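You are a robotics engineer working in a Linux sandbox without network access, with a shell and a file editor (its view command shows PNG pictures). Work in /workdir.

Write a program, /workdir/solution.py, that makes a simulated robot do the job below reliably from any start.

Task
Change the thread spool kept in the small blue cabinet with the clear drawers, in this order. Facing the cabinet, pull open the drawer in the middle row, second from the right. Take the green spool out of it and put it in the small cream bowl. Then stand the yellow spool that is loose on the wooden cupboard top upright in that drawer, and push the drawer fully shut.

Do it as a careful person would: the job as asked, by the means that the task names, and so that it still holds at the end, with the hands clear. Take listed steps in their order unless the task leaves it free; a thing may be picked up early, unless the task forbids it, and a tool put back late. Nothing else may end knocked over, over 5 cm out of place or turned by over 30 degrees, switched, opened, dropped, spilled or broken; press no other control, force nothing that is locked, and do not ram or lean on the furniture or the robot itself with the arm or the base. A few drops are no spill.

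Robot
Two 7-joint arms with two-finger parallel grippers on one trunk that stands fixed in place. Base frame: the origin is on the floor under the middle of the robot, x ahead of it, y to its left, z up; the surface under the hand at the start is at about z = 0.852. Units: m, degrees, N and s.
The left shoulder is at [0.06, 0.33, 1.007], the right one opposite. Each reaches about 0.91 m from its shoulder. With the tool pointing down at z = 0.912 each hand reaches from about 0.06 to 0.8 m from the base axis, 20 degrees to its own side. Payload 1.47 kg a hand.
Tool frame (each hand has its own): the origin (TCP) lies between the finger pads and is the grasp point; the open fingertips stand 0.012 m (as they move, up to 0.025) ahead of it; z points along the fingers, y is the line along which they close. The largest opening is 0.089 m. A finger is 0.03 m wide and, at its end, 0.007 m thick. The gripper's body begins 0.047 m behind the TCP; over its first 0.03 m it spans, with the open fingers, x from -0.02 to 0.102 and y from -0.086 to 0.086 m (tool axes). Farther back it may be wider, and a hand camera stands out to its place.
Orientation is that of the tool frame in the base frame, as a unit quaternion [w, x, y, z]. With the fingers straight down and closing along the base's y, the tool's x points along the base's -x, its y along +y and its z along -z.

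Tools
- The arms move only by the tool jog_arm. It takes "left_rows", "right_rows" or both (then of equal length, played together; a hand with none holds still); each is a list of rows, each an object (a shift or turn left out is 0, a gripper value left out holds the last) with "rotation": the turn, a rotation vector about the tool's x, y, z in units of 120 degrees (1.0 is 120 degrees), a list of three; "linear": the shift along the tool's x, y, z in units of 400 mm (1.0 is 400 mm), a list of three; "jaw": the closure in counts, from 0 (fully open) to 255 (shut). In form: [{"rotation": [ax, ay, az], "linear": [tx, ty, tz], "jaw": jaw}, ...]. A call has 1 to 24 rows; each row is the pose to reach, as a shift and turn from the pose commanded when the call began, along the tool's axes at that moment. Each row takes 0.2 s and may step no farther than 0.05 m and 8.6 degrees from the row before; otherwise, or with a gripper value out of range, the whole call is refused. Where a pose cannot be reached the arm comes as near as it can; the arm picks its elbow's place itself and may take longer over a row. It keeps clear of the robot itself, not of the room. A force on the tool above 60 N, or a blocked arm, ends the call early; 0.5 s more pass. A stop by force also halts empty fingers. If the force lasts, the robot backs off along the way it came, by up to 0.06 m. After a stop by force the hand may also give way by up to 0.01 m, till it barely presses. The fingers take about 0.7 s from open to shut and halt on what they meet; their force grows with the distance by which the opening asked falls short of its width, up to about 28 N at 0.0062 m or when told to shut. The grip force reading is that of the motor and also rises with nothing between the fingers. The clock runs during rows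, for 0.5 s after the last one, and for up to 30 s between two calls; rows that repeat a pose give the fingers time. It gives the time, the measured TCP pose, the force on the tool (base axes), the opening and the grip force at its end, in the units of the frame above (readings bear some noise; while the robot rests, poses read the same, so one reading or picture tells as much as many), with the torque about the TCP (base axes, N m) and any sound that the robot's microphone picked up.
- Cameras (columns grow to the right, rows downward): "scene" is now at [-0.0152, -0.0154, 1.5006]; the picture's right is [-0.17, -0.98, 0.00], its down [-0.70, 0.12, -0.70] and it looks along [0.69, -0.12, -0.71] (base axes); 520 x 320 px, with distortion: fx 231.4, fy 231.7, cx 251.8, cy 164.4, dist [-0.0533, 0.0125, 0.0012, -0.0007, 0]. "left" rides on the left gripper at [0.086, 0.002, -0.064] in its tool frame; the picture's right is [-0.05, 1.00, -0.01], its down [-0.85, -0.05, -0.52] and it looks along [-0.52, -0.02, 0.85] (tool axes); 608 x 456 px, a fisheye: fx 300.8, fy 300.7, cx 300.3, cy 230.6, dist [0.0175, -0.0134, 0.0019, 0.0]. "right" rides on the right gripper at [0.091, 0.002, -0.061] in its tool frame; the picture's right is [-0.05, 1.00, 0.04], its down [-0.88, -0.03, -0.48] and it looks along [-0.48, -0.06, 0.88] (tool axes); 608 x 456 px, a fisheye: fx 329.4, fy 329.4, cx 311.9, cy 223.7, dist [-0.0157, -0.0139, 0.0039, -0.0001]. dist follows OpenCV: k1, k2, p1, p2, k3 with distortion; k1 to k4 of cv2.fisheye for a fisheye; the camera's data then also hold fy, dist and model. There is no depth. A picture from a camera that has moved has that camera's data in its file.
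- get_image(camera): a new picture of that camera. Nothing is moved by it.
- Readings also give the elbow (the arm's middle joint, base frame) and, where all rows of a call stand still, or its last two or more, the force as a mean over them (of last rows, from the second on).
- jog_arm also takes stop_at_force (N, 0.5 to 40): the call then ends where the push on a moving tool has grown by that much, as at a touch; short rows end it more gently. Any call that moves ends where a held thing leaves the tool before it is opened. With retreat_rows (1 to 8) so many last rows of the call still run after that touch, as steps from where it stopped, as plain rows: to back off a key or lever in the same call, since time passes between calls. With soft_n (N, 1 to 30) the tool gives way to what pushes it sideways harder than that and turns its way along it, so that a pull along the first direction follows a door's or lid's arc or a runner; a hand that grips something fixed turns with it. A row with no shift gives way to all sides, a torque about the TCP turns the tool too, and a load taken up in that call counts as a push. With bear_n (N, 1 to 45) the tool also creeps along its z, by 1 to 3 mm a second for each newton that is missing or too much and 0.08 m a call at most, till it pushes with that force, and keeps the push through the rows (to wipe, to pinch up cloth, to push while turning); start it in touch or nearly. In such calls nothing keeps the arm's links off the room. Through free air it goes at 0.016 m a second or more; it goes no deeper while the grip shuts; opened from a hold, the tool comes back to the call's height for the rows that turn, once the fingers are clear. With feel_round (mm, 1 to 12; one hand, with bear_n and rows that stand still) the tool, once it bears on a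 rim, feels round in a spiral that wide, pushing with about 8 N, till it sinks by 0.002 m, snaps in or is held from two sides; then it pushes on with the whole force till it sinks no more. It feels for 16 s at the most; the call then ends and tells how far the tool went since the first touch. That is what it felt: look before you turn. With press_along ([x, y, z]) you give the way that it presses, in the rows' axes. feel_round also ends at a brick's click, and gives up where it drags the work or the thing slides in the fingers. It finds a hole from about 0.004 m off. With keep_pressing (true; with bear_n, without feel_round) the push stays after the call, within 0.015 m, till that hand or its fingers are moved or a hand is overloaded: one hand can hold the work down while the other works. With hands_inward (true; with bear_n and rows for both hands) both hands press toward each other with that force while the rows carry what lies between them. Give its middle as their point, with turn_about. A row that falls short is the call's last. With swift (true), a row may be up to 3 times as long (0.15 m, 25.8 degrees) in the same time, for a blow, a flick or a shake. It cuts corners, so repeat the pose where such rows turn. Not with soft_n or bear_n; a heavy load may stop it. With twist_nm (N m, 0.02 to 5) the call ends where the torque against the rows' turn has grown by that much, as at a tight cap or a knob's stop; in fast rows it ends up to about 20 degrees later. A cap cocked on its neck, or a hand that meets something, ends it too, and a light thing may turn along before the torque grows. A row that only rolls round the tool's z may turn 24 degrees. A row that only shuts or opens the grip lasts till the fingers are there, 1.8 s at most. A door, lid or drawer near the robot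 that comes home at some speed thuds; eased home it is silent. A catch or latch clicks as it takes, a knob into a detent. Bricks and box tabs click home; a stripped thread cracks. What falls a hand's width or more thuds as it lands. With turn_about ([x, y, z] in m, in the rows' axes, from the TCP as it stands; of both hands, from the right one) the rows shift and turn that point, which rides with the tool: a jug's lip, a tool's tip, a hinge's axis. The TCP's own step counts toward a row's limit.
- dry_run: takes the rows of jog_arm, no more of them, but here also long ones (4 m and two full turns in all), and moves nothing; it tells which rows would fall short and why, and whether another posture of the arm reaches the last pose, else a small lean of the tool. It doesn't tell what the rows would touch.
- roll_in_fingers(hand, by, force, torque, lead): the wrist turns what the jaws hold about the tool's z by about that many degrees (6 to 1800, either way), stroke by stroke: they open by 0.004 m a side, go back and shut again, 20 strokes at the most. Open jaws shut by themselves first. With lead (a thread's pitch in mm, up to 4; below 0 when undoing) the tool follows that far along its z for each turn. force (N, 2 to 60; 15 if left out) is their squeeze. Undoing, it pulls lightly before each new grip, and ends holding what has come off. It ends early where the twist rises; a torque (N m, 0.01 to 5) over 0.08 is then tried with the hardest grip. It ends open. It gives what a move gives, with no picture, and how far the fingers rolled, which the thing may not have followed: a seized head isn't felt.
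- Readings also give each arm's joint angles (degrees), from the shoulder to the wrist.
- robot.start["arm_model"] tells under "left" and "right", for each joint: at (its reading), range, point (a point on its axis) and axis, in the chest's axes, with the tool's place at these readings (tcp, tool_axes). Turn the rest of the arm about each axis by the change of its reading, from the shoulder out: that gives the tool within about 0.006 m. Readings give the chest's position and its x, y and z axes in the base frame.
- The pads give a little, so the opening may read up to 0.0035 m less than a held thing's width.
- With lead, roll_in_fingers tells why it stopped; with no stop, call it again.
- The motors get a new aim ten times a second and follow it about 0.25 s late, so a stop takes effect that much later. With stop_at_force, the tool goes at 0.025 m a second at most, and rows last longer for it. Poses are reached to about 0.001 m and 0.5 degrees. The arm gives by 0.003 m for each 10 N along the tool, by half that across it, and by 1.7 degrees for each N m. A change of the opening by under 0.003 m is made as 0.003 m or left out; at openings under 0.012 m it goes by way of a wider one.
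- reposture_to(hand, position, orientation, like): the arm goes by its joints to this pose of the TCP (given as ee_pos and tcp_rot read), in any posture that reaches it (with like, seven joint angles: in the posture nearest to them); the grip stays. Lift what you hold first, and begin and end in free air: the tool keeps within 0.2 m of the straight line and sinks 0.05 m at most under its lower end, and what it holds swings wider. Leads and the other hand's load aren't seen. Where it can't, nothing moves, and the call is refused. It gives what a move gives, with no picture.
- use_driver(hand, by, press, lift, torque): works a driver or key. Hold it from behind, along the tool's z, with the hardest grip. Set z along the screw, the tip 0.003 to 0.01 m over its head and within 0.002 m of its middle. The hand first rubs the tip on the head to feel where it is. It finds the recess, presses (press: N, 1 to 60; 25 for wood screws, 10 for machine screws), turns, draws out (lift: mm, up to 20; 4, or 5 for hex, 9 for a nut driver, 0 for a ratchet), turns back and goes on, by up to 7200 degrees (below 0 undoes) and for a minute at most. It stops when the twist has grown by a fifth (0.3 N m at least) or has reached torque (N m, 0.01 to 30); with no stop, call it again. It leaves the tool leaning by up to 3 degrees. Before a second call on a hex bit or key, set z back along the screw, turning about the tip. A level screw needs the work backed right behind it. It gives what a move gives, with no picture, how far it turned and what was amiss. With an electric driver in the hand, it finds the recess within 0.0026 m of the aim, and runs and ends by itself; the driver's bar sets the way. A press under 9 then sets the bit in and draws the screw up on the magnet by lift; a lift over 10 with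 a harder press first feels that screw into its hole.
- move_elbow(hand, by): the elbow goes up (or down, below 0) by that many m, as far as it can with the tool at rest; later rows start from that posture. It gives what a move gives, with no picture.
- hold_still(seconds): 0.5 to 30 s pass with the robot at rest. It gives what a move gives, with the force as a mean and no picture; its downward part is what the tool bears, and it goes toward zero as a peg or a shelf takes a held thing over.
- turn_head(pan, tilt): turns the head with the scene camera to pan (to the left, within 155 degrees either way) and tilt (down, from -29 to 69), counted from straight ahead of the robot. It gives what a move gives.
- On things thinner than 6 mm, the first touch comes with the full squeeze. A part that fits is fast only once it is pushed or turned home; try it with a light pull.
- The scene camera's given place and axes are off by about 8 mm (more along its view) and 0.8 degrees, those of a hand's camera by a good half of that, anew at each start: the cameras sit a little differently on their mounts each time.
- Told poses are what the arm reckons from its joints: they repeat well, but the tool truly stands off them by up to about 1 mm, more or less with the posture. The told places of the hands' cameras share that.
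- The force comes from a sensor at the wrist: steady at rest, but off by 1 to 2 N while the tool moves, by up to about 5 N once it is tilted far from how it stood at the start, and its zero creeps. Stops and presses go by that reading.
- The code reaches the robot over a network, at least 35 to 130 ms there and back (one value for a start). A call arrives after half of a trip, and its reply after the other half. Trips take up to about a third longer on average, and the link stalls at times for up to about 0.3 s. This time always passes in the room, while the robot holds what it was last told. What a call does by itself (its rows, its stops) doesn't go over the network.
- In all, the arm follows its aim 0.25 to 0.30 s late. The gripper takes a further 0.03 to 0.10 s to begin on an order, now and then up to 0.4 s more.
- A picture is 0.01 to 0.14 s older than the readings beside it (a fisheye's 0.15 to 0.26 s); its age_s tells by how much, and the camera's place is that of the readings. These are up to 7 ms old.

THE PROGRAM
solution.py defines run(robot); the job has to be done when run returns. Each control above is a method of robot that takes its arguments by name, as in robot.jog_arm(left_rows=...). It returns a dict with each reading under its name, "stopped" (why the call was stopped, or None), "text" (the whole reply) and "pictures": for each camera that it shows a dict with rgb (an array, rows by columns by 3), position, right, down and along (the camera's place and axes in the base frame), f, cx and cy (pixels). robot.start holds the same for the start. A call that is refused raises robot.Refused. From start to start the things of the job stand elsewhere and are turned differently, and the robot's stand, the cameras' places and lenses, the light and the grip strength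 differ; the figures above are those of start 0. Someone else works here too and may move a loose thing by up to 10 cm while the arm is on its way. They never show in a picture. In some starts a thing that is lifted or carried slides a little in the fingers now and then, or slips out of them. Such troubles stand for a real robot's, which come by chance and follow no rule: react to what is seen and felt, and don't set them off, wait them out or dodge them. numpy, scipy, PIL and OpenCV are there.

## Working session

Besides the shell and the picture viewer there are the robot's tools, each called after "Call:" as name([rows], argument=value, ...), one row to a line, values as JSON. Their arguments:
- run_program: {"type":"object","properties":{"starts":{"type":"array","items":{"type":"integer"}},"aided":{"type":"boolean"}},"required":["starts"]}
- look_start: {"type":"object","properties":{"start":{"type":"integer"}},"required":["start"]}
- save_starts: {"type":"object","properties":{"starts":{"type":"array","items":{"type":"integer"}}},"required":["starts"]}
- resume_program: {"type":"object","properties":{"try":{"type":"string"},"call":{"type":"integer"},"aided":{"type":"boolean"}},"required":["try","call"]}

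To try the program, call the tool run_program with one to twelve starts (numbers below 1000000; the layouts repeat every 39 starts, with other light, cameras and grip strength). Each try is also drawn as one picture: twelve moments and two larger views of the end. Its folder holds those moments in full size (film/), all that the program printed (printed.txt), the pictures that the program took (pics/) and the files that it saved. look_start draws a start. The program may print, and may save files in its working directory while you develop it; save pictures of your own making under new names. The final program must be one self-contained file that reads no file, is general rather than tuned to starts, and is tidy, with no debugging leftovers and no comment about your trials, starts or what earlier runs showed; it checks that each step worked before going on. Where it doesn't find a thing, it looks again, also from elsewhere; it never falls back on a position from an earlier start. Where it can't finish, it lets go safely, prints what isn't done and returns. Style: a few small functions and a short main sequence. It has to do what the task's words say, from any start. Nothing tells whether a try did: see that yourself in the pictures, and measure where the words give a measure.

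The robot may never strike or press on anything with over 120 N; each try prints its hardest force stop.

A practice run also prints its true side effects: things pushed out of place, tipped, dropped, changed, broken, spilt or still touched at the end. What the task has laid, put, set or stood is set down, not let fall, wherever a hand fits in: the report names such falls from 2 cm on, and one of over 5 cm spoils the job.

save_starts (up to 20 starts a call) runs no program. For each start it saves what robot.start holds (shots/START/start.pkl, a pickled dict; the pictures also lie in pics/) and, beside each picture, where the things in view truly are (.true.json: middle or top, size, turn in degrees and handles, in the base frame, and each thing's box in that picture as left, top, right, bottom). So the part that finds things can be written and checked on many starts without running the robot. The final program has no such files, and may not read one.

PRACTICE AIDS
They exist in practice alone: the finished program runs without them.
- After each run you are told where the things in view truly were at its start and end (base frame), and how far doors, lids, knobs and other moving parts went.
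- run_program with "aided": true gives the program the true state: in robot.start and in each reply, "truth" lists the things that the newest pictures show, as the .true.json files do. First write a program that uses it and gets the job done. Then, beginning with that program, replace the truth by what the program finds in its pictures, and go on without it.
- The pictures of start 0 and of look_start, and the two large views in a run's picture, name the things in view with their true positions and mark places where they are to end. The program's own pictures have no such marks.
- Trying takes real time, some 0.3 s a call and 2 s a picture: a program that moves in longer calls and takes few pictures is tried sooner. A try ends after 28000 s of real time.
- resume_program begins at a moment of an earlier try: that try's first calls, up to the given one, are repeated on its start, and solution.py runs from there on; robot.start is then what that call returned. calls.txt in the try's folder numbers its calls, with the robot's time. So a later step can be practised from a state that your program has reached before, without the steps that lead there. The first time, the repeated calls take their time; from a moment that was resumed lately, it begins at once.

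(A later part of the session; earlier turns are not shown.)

```bash
cd /workdir; cat > summ.py <<'E'
import json,pickle,glob,sys,numpy as np
def truth(s):
    T=[]
    for c in ('scene','left','right'):
        for t in json.load(open(f'shots/{s}/pics/000_{c}.true.json'))['things']:
            t.pop('box',None)
            if t not in T: T.append(t)
    return T
if __name__=='__main__':
  for s in map(int,sys.argv[1:]):
    d=pickle.load(open(f'shots/{s}/start.pkl','rb'))
    print('==',s,d['left_ee_pos'],d['right_ee_pos'],d['left_joint angles'],d['right_joint angles'])
    for t in truth(s):
        if t['name'] in('button','dial'): continue
        if 'centre' not in t: print('   ??',t); continue
        if 'drawer' in t['name']:
            if 'middle third' in t['name'] or t['now']!=0: print('  ',t['name'][:14],t['centre'],t['handles'],t['axis'],t['now'],t['shut_open'])
        else: print('  ',t['name'],t['centre'],t.get('size'),t.get('tilt'),t.get('foot_top_z'))
E
python3 summ.py $(seq 2 19) | cut -c1-260
```

```text
== 2 [0.3669, 0.2826, 1.1189] [0.3716, -0.1235, 1.2165] [65.9, -42.8, -34.9, 119.2, -23.1, 97.4, -144.3] [55.5, -13.9, -17.2, 88.9, -4.2, 104.3, -142.2]
   middle third t [0.619, 0.072, 0.95] [[0.531, 0.082, 0.967]] [-0.99, 0.11, 0.0] 0.0263 [0.0, 0.134]
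   small bowl [0.448, 0.04, 0.876] [0.121, 0.118, 0.052] 0 [0.85, 0.902]
   thread spool [0.51, 0.158, 0.875] [0.029, 0.029, 0.05] 0 [0.85, 0.9]
   ?? {'name': 'middle third trimmings cabinet drawer inside', 'top': [0.621, 0.072, 0.935], 'size': [0.094, 0.156], 'yaw': -97.0}
== 3 [0.3733, 0.118, 1.1159] [0.357, -0.1609, 1.1463] [51.1, -19.0, -13.7, 111.0, -4.4, 87.7, -141.5] [63.7, -27.2, -23.9, 110.4, -10.7, 94.7, -138.7]
   middle third t [0.932, 0.015, 0.922] [[0.847, 0.021, 0.937]] [-1.0, 0.07, 0.0] 0.0254 [0.0, 0.128]
   thread spool [0.943, 0.023, 0.928] [0.031, 0.031, 0.042] 0 [0.907, 0.949]
   small bowl [0.689, 0.031, 0.849] [0.128, 0.125, 0.047] 0 [0.826, 0.873]
   thread spool [0.932, -0.293, 0.847] [0.031, 0.031, 0.042] 0 [0.826, 0.868]
   ?? {'name': 'middle third trimmings cabinet drawer inside', 'top': [0.933, 0.014, 0.907], 'size': [0.09, 0.149], 'yaw': -94.0}
== 4 [0.3427, 0.1899, 1.2124] [0.3784, -0.0998, 1.1685] [61.4, -27.2, -22.1, 98.9, -10.3, 106.2, -141.4] [43.1, -13.4, -6.0, 97.6, -1.4, 95.7, -142.8]
   middle third t [0.716, 0.139, 0.958] [[0.627, 0.142, 0.974]] [-1.0, 0.04, 0.0] 0.0 [0.0, 0.134]
   small bowl [0.516, 0.142, 0.884] [0.13, 0.127, 0.053] 0 [0.857, 0.91]
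   thread spool [0.418, -0.092, 0.881] [0.031, 0.031, 0.048] 0 [0.857, 0.905]
   drying timer [0.519, -0.113, 0.876] [0.067, 0.067, 0.037] 0 [0.857, 0.894]
== 5 [0.4043, 0.2248, 1.0728] [0.4297, -0.173, 1.0431] [31.9, -23.6, -11.9, 122.1, -4.8, 81.1, -158.4] [66.1, -19.2, -37.0, 119.5, -11.8, 76.5, -146.2]
   middle third t [0.655, 0.179, 0.858] [[0.575, 0.173, 0.873]] [-1.0, -0.08, 0.0] 0.0 [0.0, 0.12]
   small bowl [0.54, -0.052, 0.79] [0.117, 0.114, 0.044] 0 [0.768, 0.812]
   thread spool [0.548, -0.296, 0.789] [0.026, 0.026, 0.042] 0 [0.768, 0.81]
   drying timer [0.516, -0.203, 0.785] [0.06, 0.06, 0.033] 0 [0.768, 0.801]
   water bottle cap [0.659, -0.311, 0.941] [0.028, 0.028, 0.014] 0 [0.934, 0.948]
== 6 [0.3659, 0.1401, 1.082] [0.3733, -0.1187, 1.1166] [52.9, -24.1, -16.6, 120.4, -6.8, 82.9, -141.4] [56.5, -19.8, -17.8, 111.2, -6.0, 87.7, -140.1]
   middle third t [0.593, 0.066, 0.888] [[0.511, 0.076, 0.903]] [-0.99, 0.11, 0.0] 0.0 [0.0, 0.125]
   small bowl [0.395, 0.096, 0.816] [0.121, 0.118, 0.044] 0 [0.794, 0.838]
   thread spool [0.519, -0.297, 0.816] [0.028, 0.028, 0.043] 0 [0.794, 0.837]
== 7 [0.3583, 0.1583, 1.1939] [0.3725, -0.1216, 1.2291] [39.1, -20.7, -6.5, 99.6, -2.4, 100.9, -147.5] [43.6, -11.7, -7.9, 85.1, -1.7, 106.4, -144.6]
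   middle third t [0.692, 0.032, 0.973] [[0.602, 0.029, 0.99]] [-1.0, -0.03, 0.0] 0.0257 [0.0, 0.135]
   thread spool [0.64, 0.012, 0.98] [0.032, 0.032, 0.046] 0 [0.957, 1.004]
   small bowl [0.483, 0.119, 0.897] [0.139, 0.136, 0.049] 0 [0.872, 0.921]
   thread spool [0.508, -0.055, 0.895] [0.032, 0.032, 0.046] 0 [0.872, 0.918]
   ?? {'name': 'middle third trimmings cabinet drawer inside', 'top': [0.693, 0.032, 0.957], 'size': [0.095, 0.156], 'yaw': -88.0}
== 8 [0.3524, 0.4228, 1.1811] [0.3199, 0.0051, 1.2111] [-40.2, -29.6, 14.3, 107.7, 7.1, 101.0, 153.7] [47.5, -3.8, 4.4, 80.3, 0.3, 103.5, -128.2]
   middle third t [0.571, 0.601, 0.924] [[0.51, 0.541, 0.94]] [-0.71, -0.7, 0.0] 0.0258 [0.0, 0.129]
   thread spool [0.541, 0.56, 0.93] [0.028, 0.028, 0.042] 0 [0.909, 0.951]
   small bowl [0.473, 0.484, 0.851] [0.131, 0.128, 0.046] 0 [0.827, 0.874]
   thread spool [0.796, 0.517, 0.849] [0.028, 0.028, 0.042] 0 [0.827, 0.87]
   ?? {'name': 'middle third trimmings cabinet drawer inside', 'top': [0.572, 0.602, 0.909], 'size': [0.091, 0.15], 'yaw': -45.0}
== 9 [0.3075, 0.2428, 1.159] [0.389, -0.0455, 1.1955] [59.9, -42.8, -21.7, 117.1, -14.9, 103.2, -139.8] [35.3, -3.1, 5.3, 82.3, 0.3, 100.7, -139.4]
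   middle third t [0.702, 0.214, 0.957] [[0.614, 0.205, 0.974]] [-0.99, -0.11, 0.0] 0.0 [0.0, 0.133]
   small bowl [0.419, 0.173, 0.883] [0.133, 0.13, 0.05] 0 [0.858, 0.908]
   thread spool [0.683, -0.064, 0.882] [0.03, 0.03, 0.048] 0 [0.858, 0.906]
   ?? {'name': 'middle third trimmings cabinet drawer inside', 'top': [0.703, 0.214, 0.942], 'size': [0.094, 0.154], 'yaw': -84.0}
   drying timer [0.548, -0.097, 0.876] [0.066, 0.066, 0.037] 0 [0.858, 0.895]
== 10 [0.3181, 0.2286, 1.1655] [0.3774, -0.1031, 1.1752] [70.9, -42.0, -26.7, 113.7, -18.2, 104.5, -134.2] [51.6, -13.8, -13.1, 96.5, -3.1, 97.0, -141.5]
   middle third t [0.777, 0.212, 0.968] [[0.689, 0.202, 0.985]] [-0.99, -0.11, 0.0] 0.0257 [0.0, 0.134]
   thread spool [0.752, 0.179, 0.976] [0.029, 0.029, 0.045] 0 [0.953, 0.998]
   small bowl [0.598, 0.102, 0.894] [0.132, 0.129, 0.051] 0 [0.868, 0.919]
   thread spool [0.549, -0.153, 0.891] [0.029, 0.029, 0.045] 0 [0.868, 0.913]
== 11 [0.3937, 0.2429, 1.0807] [0.3611, -0.1508, 1.0986] [26.4, -26.3, -9.1, 123.1, -4.1, 83.0, -161.3] [61.2, -27.0, -22.9, 118.7, -10.2, 86.6, -138.8]
   middle third t [0.606, 0.166, 0.823] [[0.529, 0.159, 0.838]] [-1.0, -0.09, 0.0] 0.0 [0.0, 0.116]
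   small bowl [0.601, -0.141, 0.757] [0.108, 0.105, 0.041] 0 [0.737, 0.778]
   thread spool [0.396, -0.294, 0.757] [0.028, 0.028, 0.042] 0 [0.737, 0.778]
   water bottle cap [0.617, -0.308, 0.906] [0.028, 0.028, 0.014] 0 [0.899, 0.913]
   crayon [0.588, 0.379, 0.814] [0.086, 0.007, 0.007] 0 [0.81, 0.817]
== 12 [0.4359, 0.2464, 1.0137] [0.4253, -0.1824, 1.0714] [20.5, -18.0, -7.0, 127.4, -2.3, 70.5, -165.5] [65.5, -21.2, -35.9, 116.4, -12.3, 81.3, -146.6]
   middle third t [0.773, 0.065, 0.838] [[0.696, 0.072, 0.852]] [-1.0, 0.08, 0.0] 0.0 [0.0, 0.117]
   small bowl [0.602, -0.04, 0.77] [0.11, 0.107, 0.04] 0 [0.75, 0.79]
   thread spool [0.663, -0.157, 0.769] [0.027, 0.027, 0.039] 0 [0.75, 0.789]
   ?? {'name': 'middle third trimmings cabinet drawer inside', 'top': [0.775, 0.065, 0.824], 'size': [0.082, 0.136], 'yaw': -95.0}
   drying timer [0.591, -0.151, 0.766] [0.058, 0.058, 0.032] 0 [0.75, 0.782]
   water bottle cap [0.701, -0.407, 0.932] [0.03, 0.03, 0.015] 0 [0.925, 0.94]
   crayon [0.789, 0.231, 0.828] [0.086, 0.007, 0.007] 0 [0.824, 0.831]
== 13 [0.3647, 0.1422, 1.1143] [0.3454, -0.184, 1.2071] [67.8, -26.1, -27.0, 114.5, -11.5, 89.1, -136.6] [70.9, -28.3, -27.6, 99.1, -13.1, 106.2, -137.2]
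   middle third t [0.698, 0.052, 0.94] [[0.612, 0.06, 0.956]] [-1.0, 0.09, 0.0] 0.0256 [0.0, 0.131]
   thread spool [0.66, 0.033, 0.946] [0.031, 0.031, 0.043] 0 [0.924, 0.967]
   small bowl [0.461, 0.011, 0.868] [0.123, 0.12, 0.052] 0 [0.842, 0.894]
   thread spool [0.647, -0.379, 0.863] [0.031, 0.031, 0.043] 0 [0.842, 0.885]
   ?? {'name': 'middle third trimmings cabinet drawer inside', 'top': [0.7, 0.052, 0.924], 'size': [0.092, 0.152], 'yaw': -95.0}
   crayon [0.722, 0.133, 0.928] [0.096, 0.008, 0.008] 0 [0.924, 0.933]
== 14 [0.4099, 0.2152, 1.1614] [0.3769, -0.1068, 1.104] [91.0, -34.6, -47.2, 101.9, -25.2, 102.0, -136.2] [54.8, -18.0, -16.0, 111.9, -4.9, 85.4, -140.1]
   middle third t [0.753, 0.042, 0.914] [[0.668, 0.051, 0.929]] [-0.99, 0.11, 0.0] 0.0 [0.0, 0.128]
   thread spool [0.756, 0.044, 0.922] [0.027, 0.027, 0.046] 0 [0.899, 0.945]
   small bowl [0.52, 0.139, 0.84] [0.117, 0.114, 0.045] 0 [0.817, 0.863]
   thread spool [0.655, -0.162, 0.841] [0.027, 0.027, 0.046] 0 [0.817, 0.864]
   ?? {'name': 'middle third trimmings cabinet drawer inside', 'top': [0.754, 0.041, 0.899], 'size': [0.091, 0.149], 'yaw': -96.0}
   drying timer [0.587, -0.302, 0.835] [0.064, 0.064, 0.035] 0 [0.817, 0.853]
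== 15 [0.4601, 0.1888, 1.0596] [0.4295, -0.1711, 1.0423] [75.6, -17.3, -48.7, 112.8, -13.1, 79.1, -149.2] [66.0, -19.3, -36.7, 119.8, -11.7, 76.1, -146.4]
   middle third t [0.722, 0.096, 0.859] [[0.641, 0.102, 0.874]] [-1.0, 0.07, 0.0] 0.0 [0.0, 0.121]
   thread spool [0.682, 0.1, 0.866] [0.029, 0.029, 0.043] 0 [0.845, 0.888]
   small bowl [0.617, -0.113, 0.789] [0.118, 0.115, 0.043] 0 [0.768, 0.811]
   thread spool [0.492, -0.422, 0.79] [0.029, 0.029, 0.043] 0 [0.768, 0.811]
   drying timer [0.522, -0.326, 0.785] [0.06, 0.06, 0.034] 0 [0.768, 0.802]
   water bottle cap [0.654, -0.395, 0.965] [0.032, 0.032, 0.016] 0 [0.957, 0.973]
== 16 [0.3591, 0.1563, 1.1914] [0.3626, -0.1473, 1.1872] [71.8, -24.6, -28.7, 99.6, -11.6, 102.0, -136.9] [59.2, -21.1, -20.3, 99.6, -7.3, 100.1, -141.2]
   middle third t [0.641, 0.172, 0.938] [[0.553, 0.164, 0.954]] [-1.0, -0.09, 0.0] 0.0258 [0.0, 0.132]
   thread spool [0.655, 0.175, 0.944] [0.029, 0.029, 0.042] 0 [0.923, 0.965]
   small bowl [0.54, -0.117, 0.863] [0.128, 0.125, 0.047] 0 [0.839, 0.886]
   thread spool [0.768, -0.367, 0.86] [0.029, 0.029, 0.042] 0 [0.839, 0.881]
   ?? {'name': 'middle third trimmings cabinet drawer inside', 'top': [0.642, 0.172, 0.923], 'size': [0.093, 0.153], 'yaw': -85.0}
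   water bottle cap [0.676, -0.365, 1.052] [0.035, 0.035, 0.018] 0 [1.043, 1.061]
== 17 [0.4283, 0.3826, 1.0147] [0.3896, -0.0375, 1.0946] [-58.6, -28.8, 41.9, 128.6, 19.5, 74.6, 154.1] [37.9, -7.2, 3.4, 103.9, 0.4, 83.3, -138.8]
   middle third t [0.785, 0.285, 0.842] [[0.707, 0.277, 0.857]] [-0.99, -0.11, 0.0] 0.0 [0.0, 0.117]
   thread spool [0.806, 0.263, 0.85] [0.027, 0.027, 0.044] 0 [0.829, 0.872]
   small bowl [0.56, 0.14, 0.777] [0.118, 0.115, 0.045] 0 [0.754, 0.8]
   thread spool [0.552, -0.006, 0.776] [0.027, 0.027, 0.044] 0 [0.754, 0.798]
   ?? {'name': 'middle third trimmings cabinet drawer inside', 'top': [0.786, 0.286, 0.829], 'size': [0.083, 0.136], 'yaw': -84.0}
   crayon [0.768, 0.366, 0.832] [0.087, 0.007, 0.007] 0 [0.829, 0.836]
== 18 [0.3724, 0.2749, 1.1199] [0.4624, -0.0183, 1.0698] [63.8, -39.9, -34.0, 118.4, -21.1, 95.9, -145.8] [26.4, 6.1, 12.2, 93.0, -1.3, 81.1, -141.3]
   middle third t [0.641, 0.156, 0.85] [[0.562, 0.159, 0.865]] [-1.0, 0.04, 0.0] 0.0 [0.0, 0.119]
   small bowl [0.449, 0.269, 0.781] [0.121, 0.118, 0.041] 0 [0.761, 0.801]
   thread spool [0.389, -0.047, 0.783] [0.029, 0.029, 0.044] 0 [0.761, 0.805]
   drying timer [0.467, -0.013, 0.777] [0.059, 0.059, 0.033] 0 [0.761, 0.794]
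== 19 [0.3234, 0.2213, 1.1803] [0.3803, -0.091, 1.1452] [53.3, -34.9, -17.9, 110.4, -10.5, 102.9, -143.9] [43.7, -13.2, -5.9, 101.4, -1.3, 91.9, -142.1]
   middle third t [0.653, 0.156, 0.925] [[0.567, 0.159, 0.941]] [-1.0, 0.04, 0.0] 0.0256 [0.0, 0.13]
   thread spool [0.652, 0.167, 0.932] [0.029, 0.029, 0.045] 0 [0.91, 0.955]
   small bowl [0.397, 0.122, 0.853] [0.116, 0.113, 0.051] 0 [0.828, 0.879]
   thread spool [0.592, -0.08, 0.851] [0.029, 0.029, 0.045] 0 [0.828, 0.873]
   ?? {'name': 'middle third trimmings cabinet drawer inside', 'top': [0.655, 0.156, 0.91], 'size': [0.091, 0.151], 'yaw': -92.0}
   drying timer [0.488, -0.043, 0.846] [0.064, 0.064, 0.036] 0 [0.828, 0.864]
   water bottle cap [0.62, -0.372, 1.028] [0.033, 0.033, 0.017] 0 [1.02, 1.036]
```

Call:
save_starts(starts=[20,21,22,23,24,25,26,27,28,29,30,31,32,33,34,35,36,37,38])

```text
shots/20: start.pkl, pics/000_scene.true.json, pics/000_right.true.json, pics/000_left.true.json
shots/21: start.pkl, pics/000_scene.true.json, pics/000_right.true.json, pics/000_left.true.json
shots/22: start.pkl, pics/000_scene.true.json, pics/000_right.true.json, pics/000_left.true.json
shots/23: start.pkl, pics/000_scene.true.json, pics/000_right.true.json, pics/000_left.true.json
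shots/24: start.pkl, pics/000_scene.true.json, pics/000_right.true.json, pics/000_left.true.json
shots/25: start.pkl, pics/000_scene.true.json, pics/000_right.true.json, pics/000_left.true.json
shots/26: start.pkl, pics/000_scene.true.json, pics/000_right.true.json, pics/000_left.true.json
shots/27: start.pkl, pics/000_scene.true.json, pics/000_right.true.json, pics/000_left.true.json
shots/28: start.pkl, pics/000_scene.true.json, pics/000_right.true.json, pics/000_left.true.json
shots/29: start.pkl, pics/000_scene.true.json, pics/000_right.true.json, pics/000_left.true.json
shots/30: start.pkl, pics/000_scene.true.json, pics/000_right.true.json, pics/000_left.true.json
shots/31: start.pkl, pics/000_scene.true.json, pics/000_right.true.json, pics/000_left.true.json
shots/32: start.pkl, pics/000_scene.true.json, pics/000_right.true.json, pics/000_left.true.json
shots/33: start.pkl, pics/000_scene.true.json, pics/000_right.true.json, pics/000_left.true.json
shots/34: start.pkl, pics/000_scene.true.json, pics/000_right.true.json, pics/000_left.true.json
shots/35: start.pkl, pics/000_scene.true.json, pics/000_right.true.json, pics/000_left.true.json
shots/36: start.pkl, pics/000_scene.true.json, pics/000_right.true.json, pics/000_left.true.json
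shots/37: start.pkl, pics/000_scene.true.json, pics/000_right.true.json, pics/000_left.true.json
shots/38: start.pkl, pics/000_scene.true.json, pics/000_right.true.json, pics/000_left.true.json
```

```bash
cd /workdir; python3 summ.py $(seq 20 38) | grep -v '??\|crayon' | cut -c1-160; python3 -c "
from PIL import Image
import pickle
W=Image.new('RGB',(520*4,320*5))
for s in range(19):
    d=pickle.load(open(f'shots/{s+20}/start.pkl','rb'))
    W.paste(Image.fromarray(d['pictures']['scene']['rgb']),(520*(s%4),320*(s//4)))
W.save('m.png')
"
```

```text
== 20 [0.3545, 0.2974, 1.1651] [0.4635, -0.0092, 1.1193] [69.1, -43.9, -33.8, 111.1, -23.7, 106.2, -143.6] [29.1, 9.0, 10.7, 81.1, -1.7, 90.1, -140.2]
   middle third t [0.657, 0.133, 0.923] [[0.572, 0.141, 0.939]] [-1.0, 0.09, 0.0] 0.0 [0.0, 0.128]
   small bowl [0.427, 0.198, 0.85] [0.132, 0.129, 0.048] 0 [0.826, 0.874]
   thread spool [0.371, 0.057, 0.848] [0.029, 0.029, 0.042] 0 [0.826, 0.869]
   drying timer [0.485, -0.212, 0.844] [0.064, 0.064, 0.036] 0 [0.826, 0.862]
   thread spool [0.629, 0.142, 0.86] [0.029, 0.029, 0.042] 0 [0.838, 0.881]
== 21 [0.3651, 0.1412, 1.158] [0.3465, -0.1826, 1.1379] [52.8, -21.3, -15.7, 105.6, -5.7, 95.0, -142.3] [62.2, -31.9, -23.4, 114.9, -12.1, 94.6, -138.9]
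   middle third t [0.705, 0.094, 0.934] [[0.618, 0.1, 0.95]] [-1.0, 0.06, 0.0] 0.0261 [0.0, 0.131]
   thread spool [0.719, 0.094, 0.943] [0.031, 0.031, 0.048] 0 [0.919, 0.967]
   small bowl [0.517, -0.19, 0.859] [0.135, 0.132, 0.048] 0 [0.835, 0.884]
   thread spool [0.655, -0.273, 0.86] [0.031, 0.031, 0.048] 0 [0.835, 0.884]
   water bottle cap [0.66, -0.44, 1.035] [0.033, 0.033, 0.016] 0 [1.026, 1.043]
== 22 [0.4597, 0.4453, 1.0592] [0.3875, -0.0595, 1.0826] [-72.2, -19.8, 47.6, 114.5, 14.8, 79.4, 150.8] [37.2, -10.5, 2.2, 109.2, 0.3, 81.3, -140.7]
   middle third t [0.623, 0.26, 0.866] [[0.544, 0.252, 0.881]] [-0.99, -0.11, 0.0] 0.0 [0.0, 0.12]
   thread spool [0.581, 0.27, 0.873] [0.028, 0.028, 0.042] 0 [0.852, 0.894]
   small bowl [0.611, -0.077, 0.797] [0.125, 0.122, 0.042] 0 [0.776, 0.818]
   thread spool [0.52, 0.123, 0.797] [0.028, 0.028, 0.042] 0 [0.776, 0.818]
   thread spool [0.575, 0.459, 0.808] [0.028, 0.028, 0.042] 0 [0.787, 0.829]
== 23 [0.418, 0.1975, 1.0858] [0.3674, -0.1355, 1.0884] [47.8, -20.5, -22.4, 116.2, -7.7, 83.0, -152.4] [55.4, -23.5, -18.1, 118.7, -7.2, 83.8, -140.5]
   middle third t [0.588, 0.043, 0.852] [[0.509, 0.05, 0.867]] [-1.0, 0.09, 0.0] 0.0 [0.0, 0.12]
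   small bowl [0.416, 0.183, 0.784] [0.118, 0.115, 0.044] 0 [0.762, 0.806]
   thread spool [0.482, -0.085, 0.784] [0.026, 0.026, 0.042] 0 [0.762, 0.805]
== 24 [0.3541, 0.4898, 1.1327] [0.4607, 0.0414, 1.026] [-67.7, -30.6, 27.0, 114.2, 13.4, 93.5, 136.8] [37.3, 13.6, 6.3, 90.3, -1.5, 76.2, -136.1]
   middle third t [0.576, 0.63, 0.858] [[0.515, 0.58, 0.873]] [-0.78, -0.62, 0.0] 0.0 [0.0, 0.119]
   small bowl [0.38, 0.547, 0.791] [0.115, 0.112, 0.045] 0 [0.769, 0.814]
   thread spool [0.608, 0.421, 0.79] [0.028, 0.028, 0.041] 0 [0.769, 0.81]
== 25 [0.3455, 0.1851, 1.1335] [0.3807, -0.0948, 1.1227] [48.8, -30.2, -14.9, 116.3, -7.5, 93.0, -144.6] [44.9, -14.8, -7.2, 106.6, -1.9, 88.1, -141.8]
   middle third t [0.803, 0.13, 0.954] [[0.714, 0.126, 0.97]] [-1.0, -0.04, 0.0] 0.0 [0.0, 0.134]
   thread spool [0.819, 0.139, 0.961] [0.028, 0.028, 0.045] 0 [0.938, 0.983]
   small bowl [0.544, -0.097, 0.879] [0.123, 0.12, 0.051] 0 [0.853, 0.904]
   thread spool [0.779, -0.108, 0.876] [0.028, 0.028, 0.045] 0 [0.853, 0.898]
   drying timer [0.693, -0.25, 0.872] [0.067, 0.067, 0.037] 0 [0.853, 0.89]
== 26 [0.3304, 0.2102, 1.1438] [0.3774, -0.1038, 1.2344] [76.7, -41.9, -30.6, 116.3, -20.3, 100.8, -131.0] [38.1, -8.3, -2.3, 80.9, -0.3, 107.4, -144.3]
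   middle third t [0.737, 0.227, 0.97] [[0.648, 0.223, 0.986]] [-1.0, -0.05, 0.0] 0.0 [0.0, 0.135]
   thread spool [0.682, 0.254, 0.979] [0.03, 0.03, 0.05] 0 [0.954, 1.004]
   small bowl [0.677, -0.146, 0.892] [0.132, 0.129, 0.047] 0 [0.869, 0.916]
   thread spool [0.448, -0.305, 0.894] [0.03, 0.03, 0.05] 0 [0.869, 0.919]
   water bottle cap [0.726, -0.324, 1.076] [0.034, 0.034, 0.017] 0 [1.068, 1.085]
== 27 [0.3627, 0.2866, 1.098] [0.3749, -0.1129, 1.1596] [34.6, -35.3, -18.0, 125.0, -10.4, 89.0, -160.1] [50.2, -16.2, -12.4, 101.4, -3.3, 94.5, -142.1]
   middle third t [0.633, 0.168, 0.926] [[0.548, 0.168, 0.942]] [-1.0, -0.01, 0.0] 0.0256 [0.0, 0.129]
   thread spool [0.636, 0.184, 0.934] [0.031, 0.031, 0.046] 0 [0.911, 0.957]
   small bowl [0.392, 0.119, 0.855] [0.123, 0.12, 0.051] 0 [0.83, 0.881]
   thread spool [0.364, -0.298, 0.853] [0.031, 0.031, 0.046] 0 [0.83, 0.876]
== 28 [0.3342, 0.2038, 1.2279] [0.3745, -0.1147, 1.1787] [59.1, -27.7, -20.7, 96.5, -10.0, 109.3, -142.8] [51.4, -15.4, -13.5, 97.3, -3.6, 97.6, -142.1]
   middle third t [0.638, 0.18, 0.96] [[0.549, 0.172, 0.976]] [-1.0, -0.09, 0.0] 0.0 [0.0, 0.134]
   thread spool [0.622, 0.209, 0.966] [0.032, 0.032, 0.044] 0 [0.944, 0.988]
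   small bowl [0.443, 0.018, 0.884] [0.121, 0.118, 0.049] 0 [0.859, 0.908]
   thread spool [0.373, -0.171, 0.881] [0.032, 0.032, 0.044] 0 [0.859, 0.904]
   drying timer [0.569, -0.203, 0.878] [0.067, 0.067, 0.037] 0 [0.859, 0.896]
   water bottle cap [0.648, -0.368, 1.057] [0.032, 0.032, 0.016] 0 [1.049, 1.065]
== 29 [0.4575, 0.0695, 1.0156] [0.4503, -0.4043, 1.0723] [25.1, -0.4, 8.1, 109.4, 0.1, 71.0, -146.8] [-63.6, -23.2, 42.9, 115.4, 15.7, 82.3, 154.8]
   middle third t [0.771, -0.313, 0.831] [[0.712, -0.262, 0.846]] [-0.76, 0.65, 0.0] 0.0 [0.0, 0.117]
   thread spool [0.748, -0.258, 0.838] [0.024, 0.024, 0.041] 0 [0.818, 0.859]
   small bowl [0.675, -0.048, 0.765] [0.108, 0.105, 0.044] 0 [0.743, 0.787]
   thread spool [0.603, -0.415, 0.764] [0.024, 0.024, 0.041] 0 [0.743, 0.785]
   water bottle cap [0.436, -0.656, 0.913] [0.028, 0.028, 0.014] 0 [0.906, 0.92]
   drying timer [0.522, -0.352, 0.76] [0.058, 0.058, 0.032] 0 [0.743, 0.776]
   water bottle [0.436, -0.656, 0.83] [0.056, 0.056, 0.173] 0 [0.743, 0.916]
== 30 [0.3351, 0.2009, 1.1326] [0.3797, -0.0966, 1.147] [69.6, -38.2, -27.6, 117.9, -16.9, 96.7, -135.0] [43.5, -14.1, -6.1, 102.0, -1.5, 92.0, -142.4]
   middle third t [0.689, 0.178, 0.921] [[0.604, 0.173, 0.936]] [-1.0, -0.06, 0.0] 0.0 [0.0, 0.128]
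   thread spool [0.634, 0.145, 0.929] [0.031, 0.031, 0.047] 0 [0.906, 0.952]
   small bowl [0.65, -0.07, 0.85] [0.119, 0.116, 0.05] 0 [0.825, 0.874]
   thread spool [0.443, -0.347, 0.848] [0.031, 0.031, 0.047] 0 [0.825, 0.871]
   water bottle cap [0.682, -0.345, 1.021] [0.032, 0.032, 0.016] 0 [1.013, 1.029]
== 31 [0.348, 0.3052, 1.1954] [0.5159, -0.0821, 1.0991] [70.8, -43.1, -33.1, 104.9, -23.6, 111.4, -143.8] [4.1, 9.8, 27.7, 84.6, -4.6, 86.8, -148.4]
   middle third t [0.712, 0.185, 0.924] [[0.627, 0.185, 0.94]] [-1.0, 0.0, 0.0] 0.0 [0.0, 0.129]
   small bowl [0.523, 0.228, 0.852] [0.127, 0.123, 0.049] 0 [0.827, 0.876]
   thread spool [0.464, 0.004, 0.849] [0.029, 0.029, 0.043] 0 [0.827, 0.87]
   drying timer [0.532, -0.033, 0.845] [0.064, 0.064, 0.036] 0 [0.827, 0.863]
   water bottle cap [0.678, -0.341, 1.04] [0.035, 0.035, 0.018] 0 [1.031, 1.049]
   water bottle [0.678, -0.341, 0.936] [0.07, 0.07, 0.218] 0 [0.827, 1.045]
== 32 [0.3123, 0.2364, 1.194] [0.3917, 0.004, 1.1624] [51.1, -36.3, -16.7, 108.9, -10.3, 106.1, -145.4] [39.7, 1.9, 5.7, 82.4, -0.2, 95.8, -134.6]
   middle third t [0.669, 0.142, 0.956] [[0.581, 0.14, 0.973]] [-1.0, -0.02, 0.0] 0.0265 [0.0, 0.133]
   thread spool [0.698, 0.111, 0.963] [0.028, 0.028, 0.044] 0 [0.941, 0.985]
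   small bowl [0.455, 0.331, 0.88] [0.122, 0.119, 0.046] 0 [0.857, 0.903]
   thread spool [0.41, 0.178, 0.879] [0.028, 0.028, 0.044] 0 [0.857, 0.901]
   drying timer [0.517, -0.147, 0.875] [0.066, 0.066, 0.037] 0 [0.857, 0.894]
== 33 [0.4081, 0.3049, 1.0714] [0.4609, -0.0433, 1.1074] [60.9, -36.9, -40.9, 122.9, -23.2, 86.9, -152.5] [28.6, 3.5, 7.3, 89.8, -0.5, 86.7, -144.1]
   middle third t [0.712, 0.229, 0.834] [[0.633, 0.228, 0.849]] [-1.0, -0.01, 0.0] 0.0 [0.0, 0.118]
   small bowl [0.557, 0.25, 0.768] [0.108, 0.105, 0.044] 0 [0.746, 0.79]
   thread spool [0.595, -0.117, 0.767] [0.027, 0.027, 0.043] 0 [0.746, 0.789]
   drying timer [0.548, -0.018, 0.762] [0.059, 0.059, 0.033] 0 [0.746, 0.778]
   water bottle cap [0.683, -0.252, 0.915] [0.028, 0.028, 0.014] 0 [0.908, 0.922]
== 34 [0.3941, 0.2429, 1.0827] [0.3755, -0.1098, 1.1021] [30.0, -26.5, -11.8, 122.7, -5.3, 83.3, -160.0] [54.8, -18.6, -16.2, 112.8, -5.1, 85.2, -140.3]
   middle third t [0.695, 0.096, 0.874] [[0.614, 0.097, 0.889]] [-1.0, 0.01, 0.0] 0.0 [0.0, 0.121]
   thread spool [0.69, 0.099, 0.881] [0.029, 0.029, 0.042] 0 [0.86, 0.902]
   small bowl [0.493, 0.143, 0.805] [0.114, 0.111, 0.043] 0 [0.783, 0.827]
   thread spool [0.473, -0.089, 0.804] [0.029, 0.029, 0.042] 0 [0.783, 0.825]
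   drying timer [0.521, -0.205, 0.8] [0.06, 0.06, 0.034] 0 [0.783, 0.817]
== 35 [0.3663, 0.1372, 1.0983] [0.3412, -0.1923, 1.1463] [67.8, -25.8, -27.2, 117.0, -11.5, 86.2, -136.4] [61.4, -33.1, -22.8, 114.3, -12.3, 96.6, -139.4]
   middle third t [0.695, 0.118, 0.931] [[0.61, 0.126, 0.947]] [-1.0, 0.1, 0.0] 0.0 [0.0, 0.13]
   thread spool [0.721, 0.088, 0.939] [0.029, 0.029, 0.047] 0 [0.916, 0.963]
   small bowl [0.621, -0.188, 0.857] [0.115, 0.112, 0.047] 0 [0.834, 0.88]
   thread spool [0.378, -0.413, 0.857] [0.029, 0.029, 0.047] 0 [0.834, 0.881]
   drying timer [0.468, -0.338, 0.852] [0.064, 0.064, 0.036] 0 [0.834, 0.869]
   water bottle cap [0.608, -0.405, 1.043] [0.034, 0.034, 0.017] 0 [1.034, 1.052]
== 36 [0.356, 0.1635, 1.124] [0.3516, -0.1741, 1.1202] [60.5, -28.3, -22.2, 115.4, -10.4, 91.2, -139.5] [64.7, -31.6, -25.3, 117.3, -12.9, 91.7, -137.6]
   middle third t [0.562, 0.084, 0.93] [[0.476, 0.085, 0.946]] [-1.0, 0.02, 0.0] 0.0253 [0.0, 0.13]
   small bowl [0.341, -0.16, 0.857] [0.129, 0.126, 0.048] 0 [0.833, 0.881]
   thread spool [0.529, -0.204, 0.857] [0.028, 0.028, 0.048] 0 [0.833, 0.881]
== 37 [0.3438, 0.1864, 1.1317] [0.3845, -0.0735, 1.129] [71.8, -35.7, -29.2, 116.4, -16.5, 95.5, -134.2] [36.9, -11.3, 1.3, 102.3, 0.2, 89.0, -141.9]
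   middle third t [0.668, 0.181, 0.872] [[0.588, 0.175, 0.887]] [-1.0, -0.07, 0.0] 0.0 [0.0, 0.121]
   small bowl [0.603, -0.067, 0.805] [0.108, 0.105, 0.046] 0 [0.782, 0.828]
   thread spool [0.68, -0.179, 0.801] [0.025, 0.025, 0.039] 0 [0.782, 0.82]
   water bottle cap [0.667, -0.315, 0.955] [0.028, 0.028, 0.014] 0 [0.948, 0.962]
== 38 [0.3273, 0.3275, 1.2123] [0.3196, -0.0229, 1.2096] [73.4, -47.4, -31.5, 102.6, -25.8, 117.6, -141.9] [44.5, -8.3, 4.6, 85.4, 0.7, 102.9, -130.8]
   middle third t [0.629, 0.241, 0.942] [[0.542, 0.232, 0.958]] [-1.0, -0.1, 0.0] 0.0251 [0.0, 0.131]
   thread spool [0.57, 0.26, 0.949] [0.032, 0.032, 0.044] 0 [0.927, 0.971]
   small bowl [0.43, 0.251, 0.868] [0.128, 0.125, 0.048] 0 [0.844, 0.893]
   thread spool [0.421, 0.108, 0.866] [0.032, 0.032, 0.044] 0 [0.844, 0.888]
```

View /workdir/m.png

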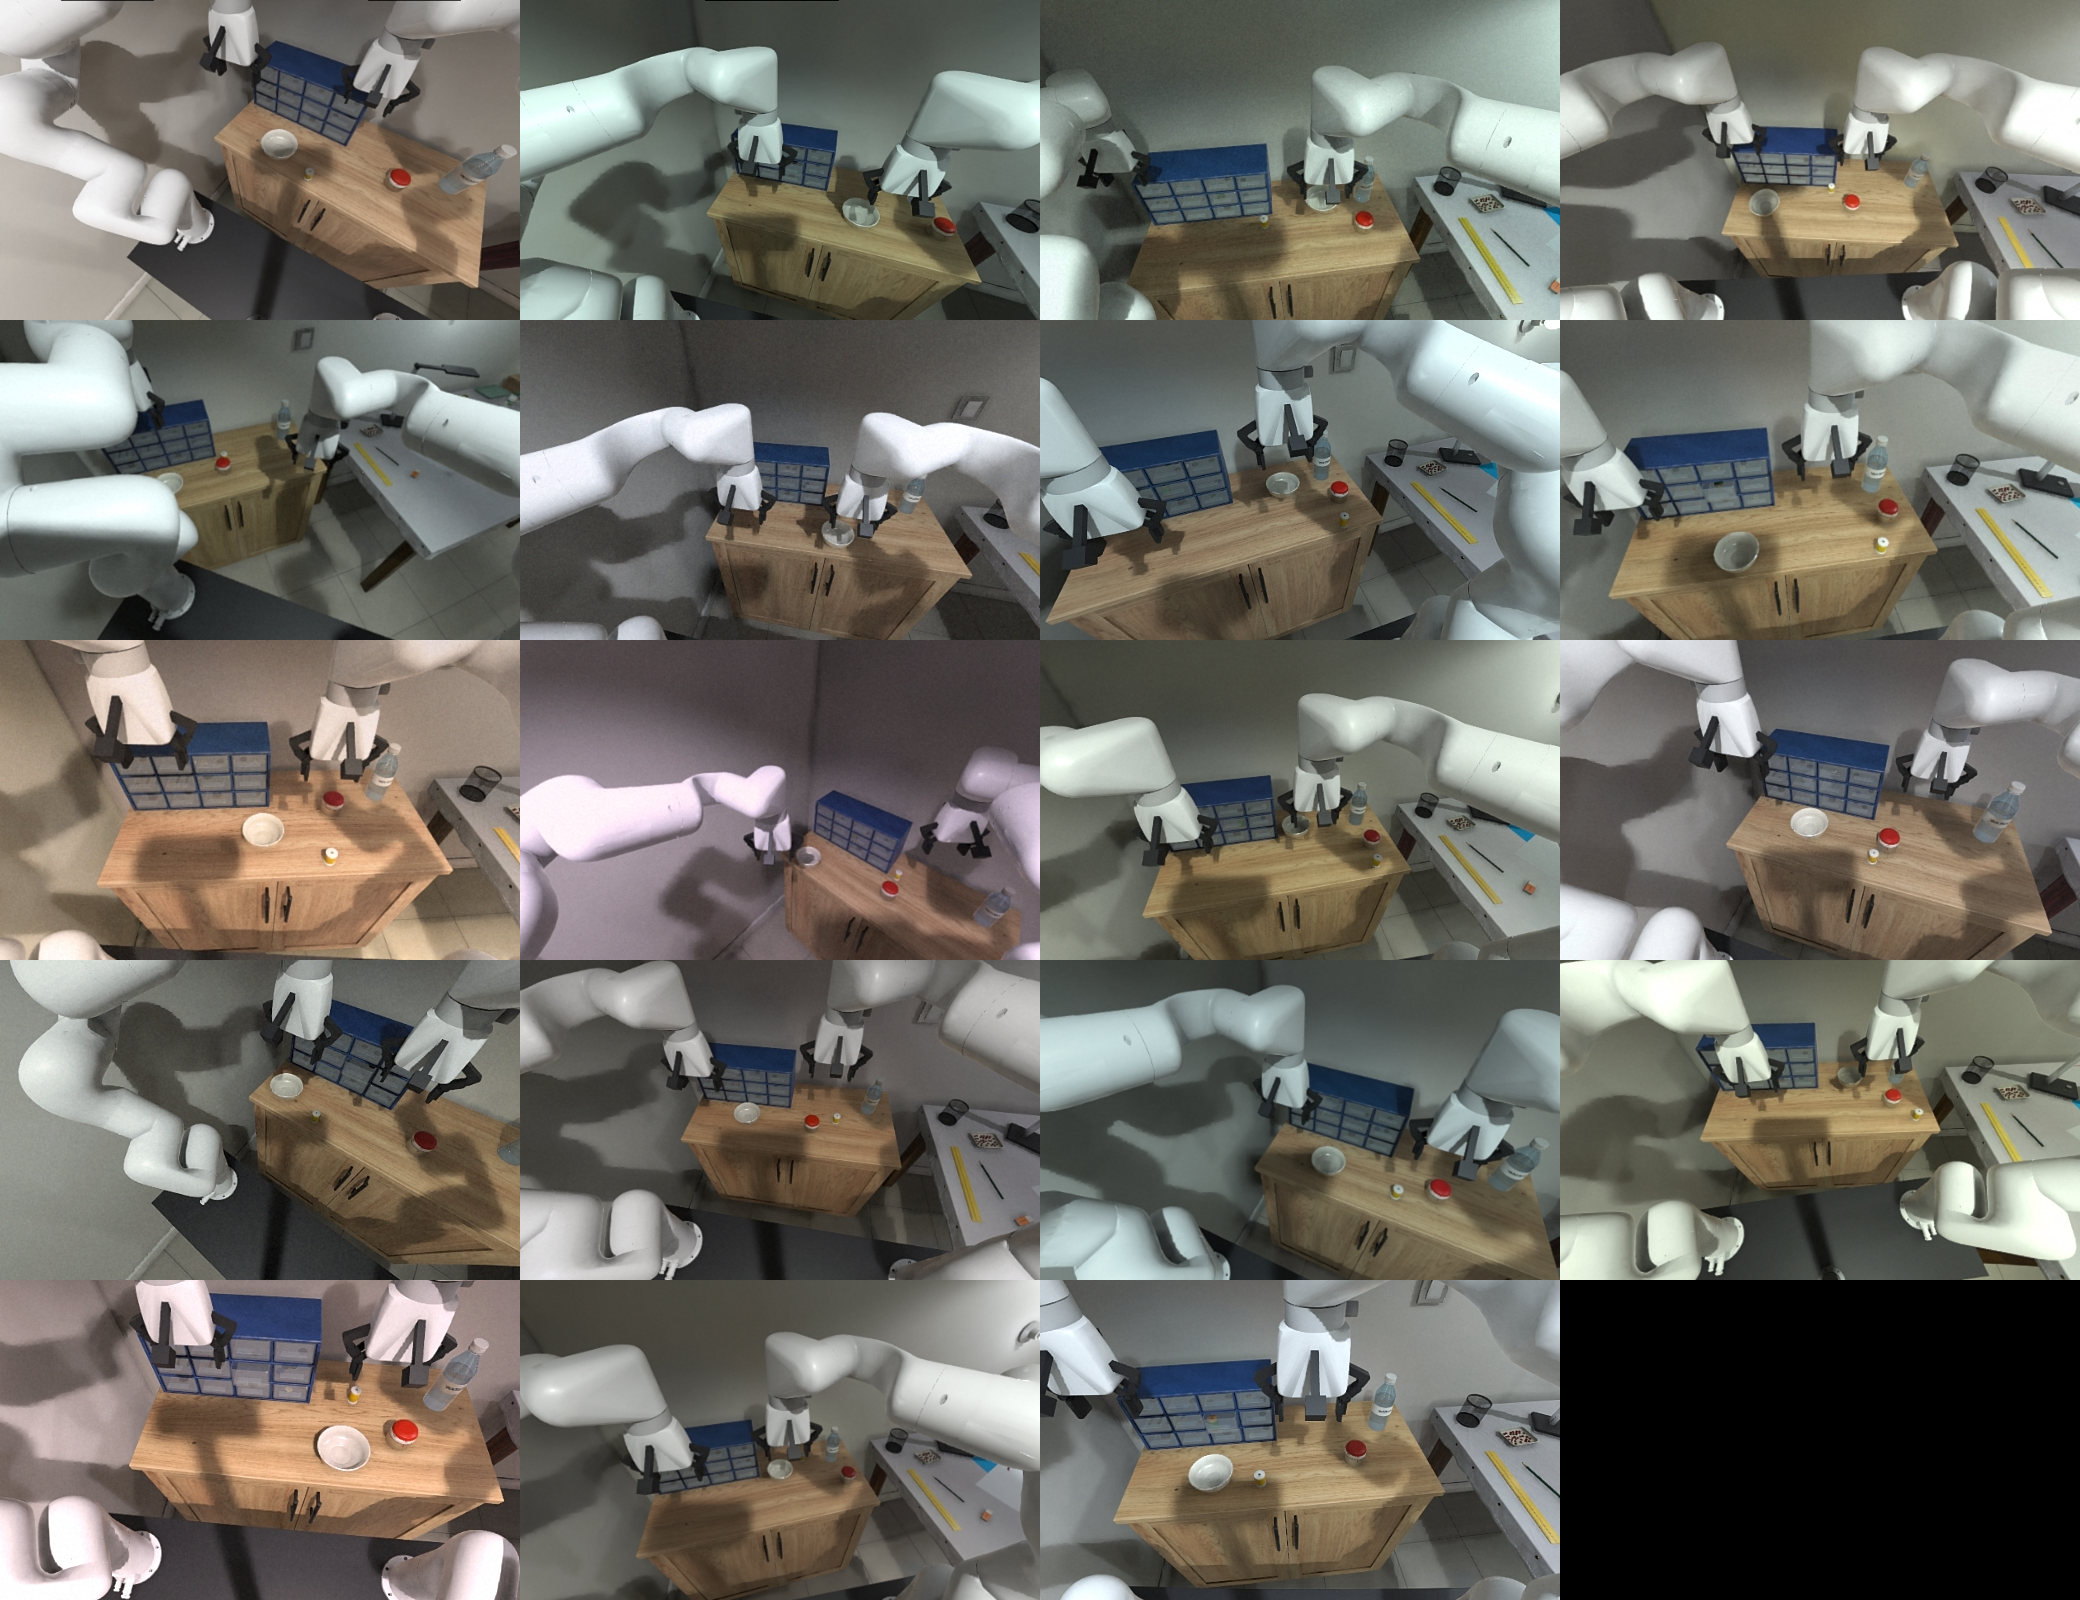

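```bash
mkdir -p /workdir/dev; cd /workdir; cat > dev/base.py <<'E'
import numpy as np, pickle, cv2
from scipy.spatial.transform import Rotation as Rot

def unit(v):
    v=np.asarray(v,float); return v/np.linalg.norm(v)
def frame(z,x):
    z=unit(z); x=np.asarray(x,float); x=unit(x-z*(x@z)); return np.column_stack([x,np.cross(z,x),z])
class Bot:
    def __init__(s,robot):
        s.r=robot; s.st=dict(robot.start); s.n=0; s.mount={}
    def call(s,name,**k):
        o=getattr(s.r,name)(**k)
        s.st.update(o); return o
    def pose(s,h):
        q=s.st[h+'_tcp_rot']
        return np.array(s.st[h+'_ee_pos']),Rot.from_quat([*q[1:],q[0]]).as_matrix()
    def rows(s,h,p,R,jaw=None,step=0.04,turn=8):
        p0,R0=s.pose(h)
        d=R0.T@(np.asarray(p)-p0); w=Rot.from_matrix(R0.T@R).as_rotvec(degrees=True)
        n=max(1,int(np.ceil(max(np.linalg.norm(d)/step,np.linalg.norm(w)/turn))))
        rows=[{'linear':list(d*i/n/0.4),'rotation':list(w*i/n/120)} for i in range(1,n+1)]
        if jaw is not None:
            for r in rows: r['jaw']=jaw
        return rows
    def move(s,h,p=None,R=None,jaw=None,step=0.04,turn=8,**k):
        p0,R0=s.pose(h)
        p=p0 if p is None else p; R=R0 if R is None else R
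        for _ in range(6):
            rows=s.rows(h,p,R,jaw,step,turn)
            o=s.call('jog_arm',**{h+'_rows':rows[:24]},**k)
            if len(rows)<=24 or o['stopped']: break
        p1,R1=s.pose(h)
        print('move',h,np.round(p,4),'err',np.round(p1-p,4),round(np.degrees(Rot.from_matrix(R1.T@R).magnitude()),2),o['stopped'],'F',o[h+'_wrist_force'],'op',o[h+'_opening'],o[h+'_joint angles'])
        return o
    def jaw(s,h,j):
        o=s.call('jog_arm',**{h+'_rows':[{'jaw':j}]})
        print('jaw',j,o[h+'_opening'],o[h+'_grip_force'],o[h+'_wrist_force']); return o
    def repost(s,h,p,R,like=None):
        q=Rot.from_matrix(R).as_quat(); k={} if like is None else {'like':list(like)}
        o=s.call('reposture_to',hand=h,position=list(map(float,p)),orientation=[float(q[3]),*map(float,q[:3])],**k)
        print('repost',h,o[h+'_ee_pos'],o[h+'_joint angles'],o['stopped']); return o
    def snap(s,cam,tag=''):
        o=s.call('get_image',camera=cam)
        pickle.dump({'pic':o['pictures'][cam],'cam':cam,'st':{k:v for k,v in s.st.items() if k!='pictures'}},open(f'snap{s.n:02d}_{cam}{tag}.pkl','wb')); s.n+=1
        return o['pictures'][cam]
def find(truth,name):
    return [t for t in truth if t['name']==name]
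E
cat > dev/e1.py <<'E'
def run(robot):
    b=Bot(robot)
    T=robot.start['truth']; 
    if isinstance(T,dict): print(T.keys()); T=T.get('things',T)
    d=find(T,'middle third trimmings cabinet drawer')[0]
    H=np.array(d['handles'][0]); out=unit(d['axis']); up=np.array([0,0,1.]); left=np.cross(out,up)
    o=b.move('right',[0.35,-0.35,1.2])
    print(o.keys(), o['text'], o['pictures'].keys())
    def Rp(deg): 
        a=np.radians(deg); return frame(-out*np.sin(a)-up*np.cos(a),out*np.cos(a)-up*np.sin(a))
    b.move('left',H+out*0.2+up*0.12,Rp(25)); b.snap('left')
    print(b.st['text'])
    b.move('left',H+out*0.08+up*0.06,Rp(25)); b.snap('left')
    b.move('left',H+out*0.05+up*0.03-left*0.06,Rp(25)); b.snap('left')
    b.move('left',[0.38,0.1,1.15],frame([0,0,-1],[-1,0,0]))
    # right camera looks at left gripper
    b.move('right',[0.36,-0.12,1.22],frame([0,np.sin(np.radians(60)),-np.cos(np.radians(60))],[0,-1,-1])); b.snap('right')
    for j in (60,120,180,255):
        b.jaw('left',j)
    b.snap('right')
    b.move('left',None,frame([0,0,-1],[0,1,0])); b.snap('right')
    b.jaw('left',140); b.snap('right')
    b.jaw('left',0); b.snap('right'); b.snap('scene')
    o=robot.dry_run(left_rows=[{'linear':[-0.5,0,0]},{'linear':[-1,0,0]},{'linear':[-3,0,0]}]); print({k:v for k,v in o.items() if k!='truth'})
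E
cat dev/base.py dev/e1.py > solution.py
```

```text
(no output)
```

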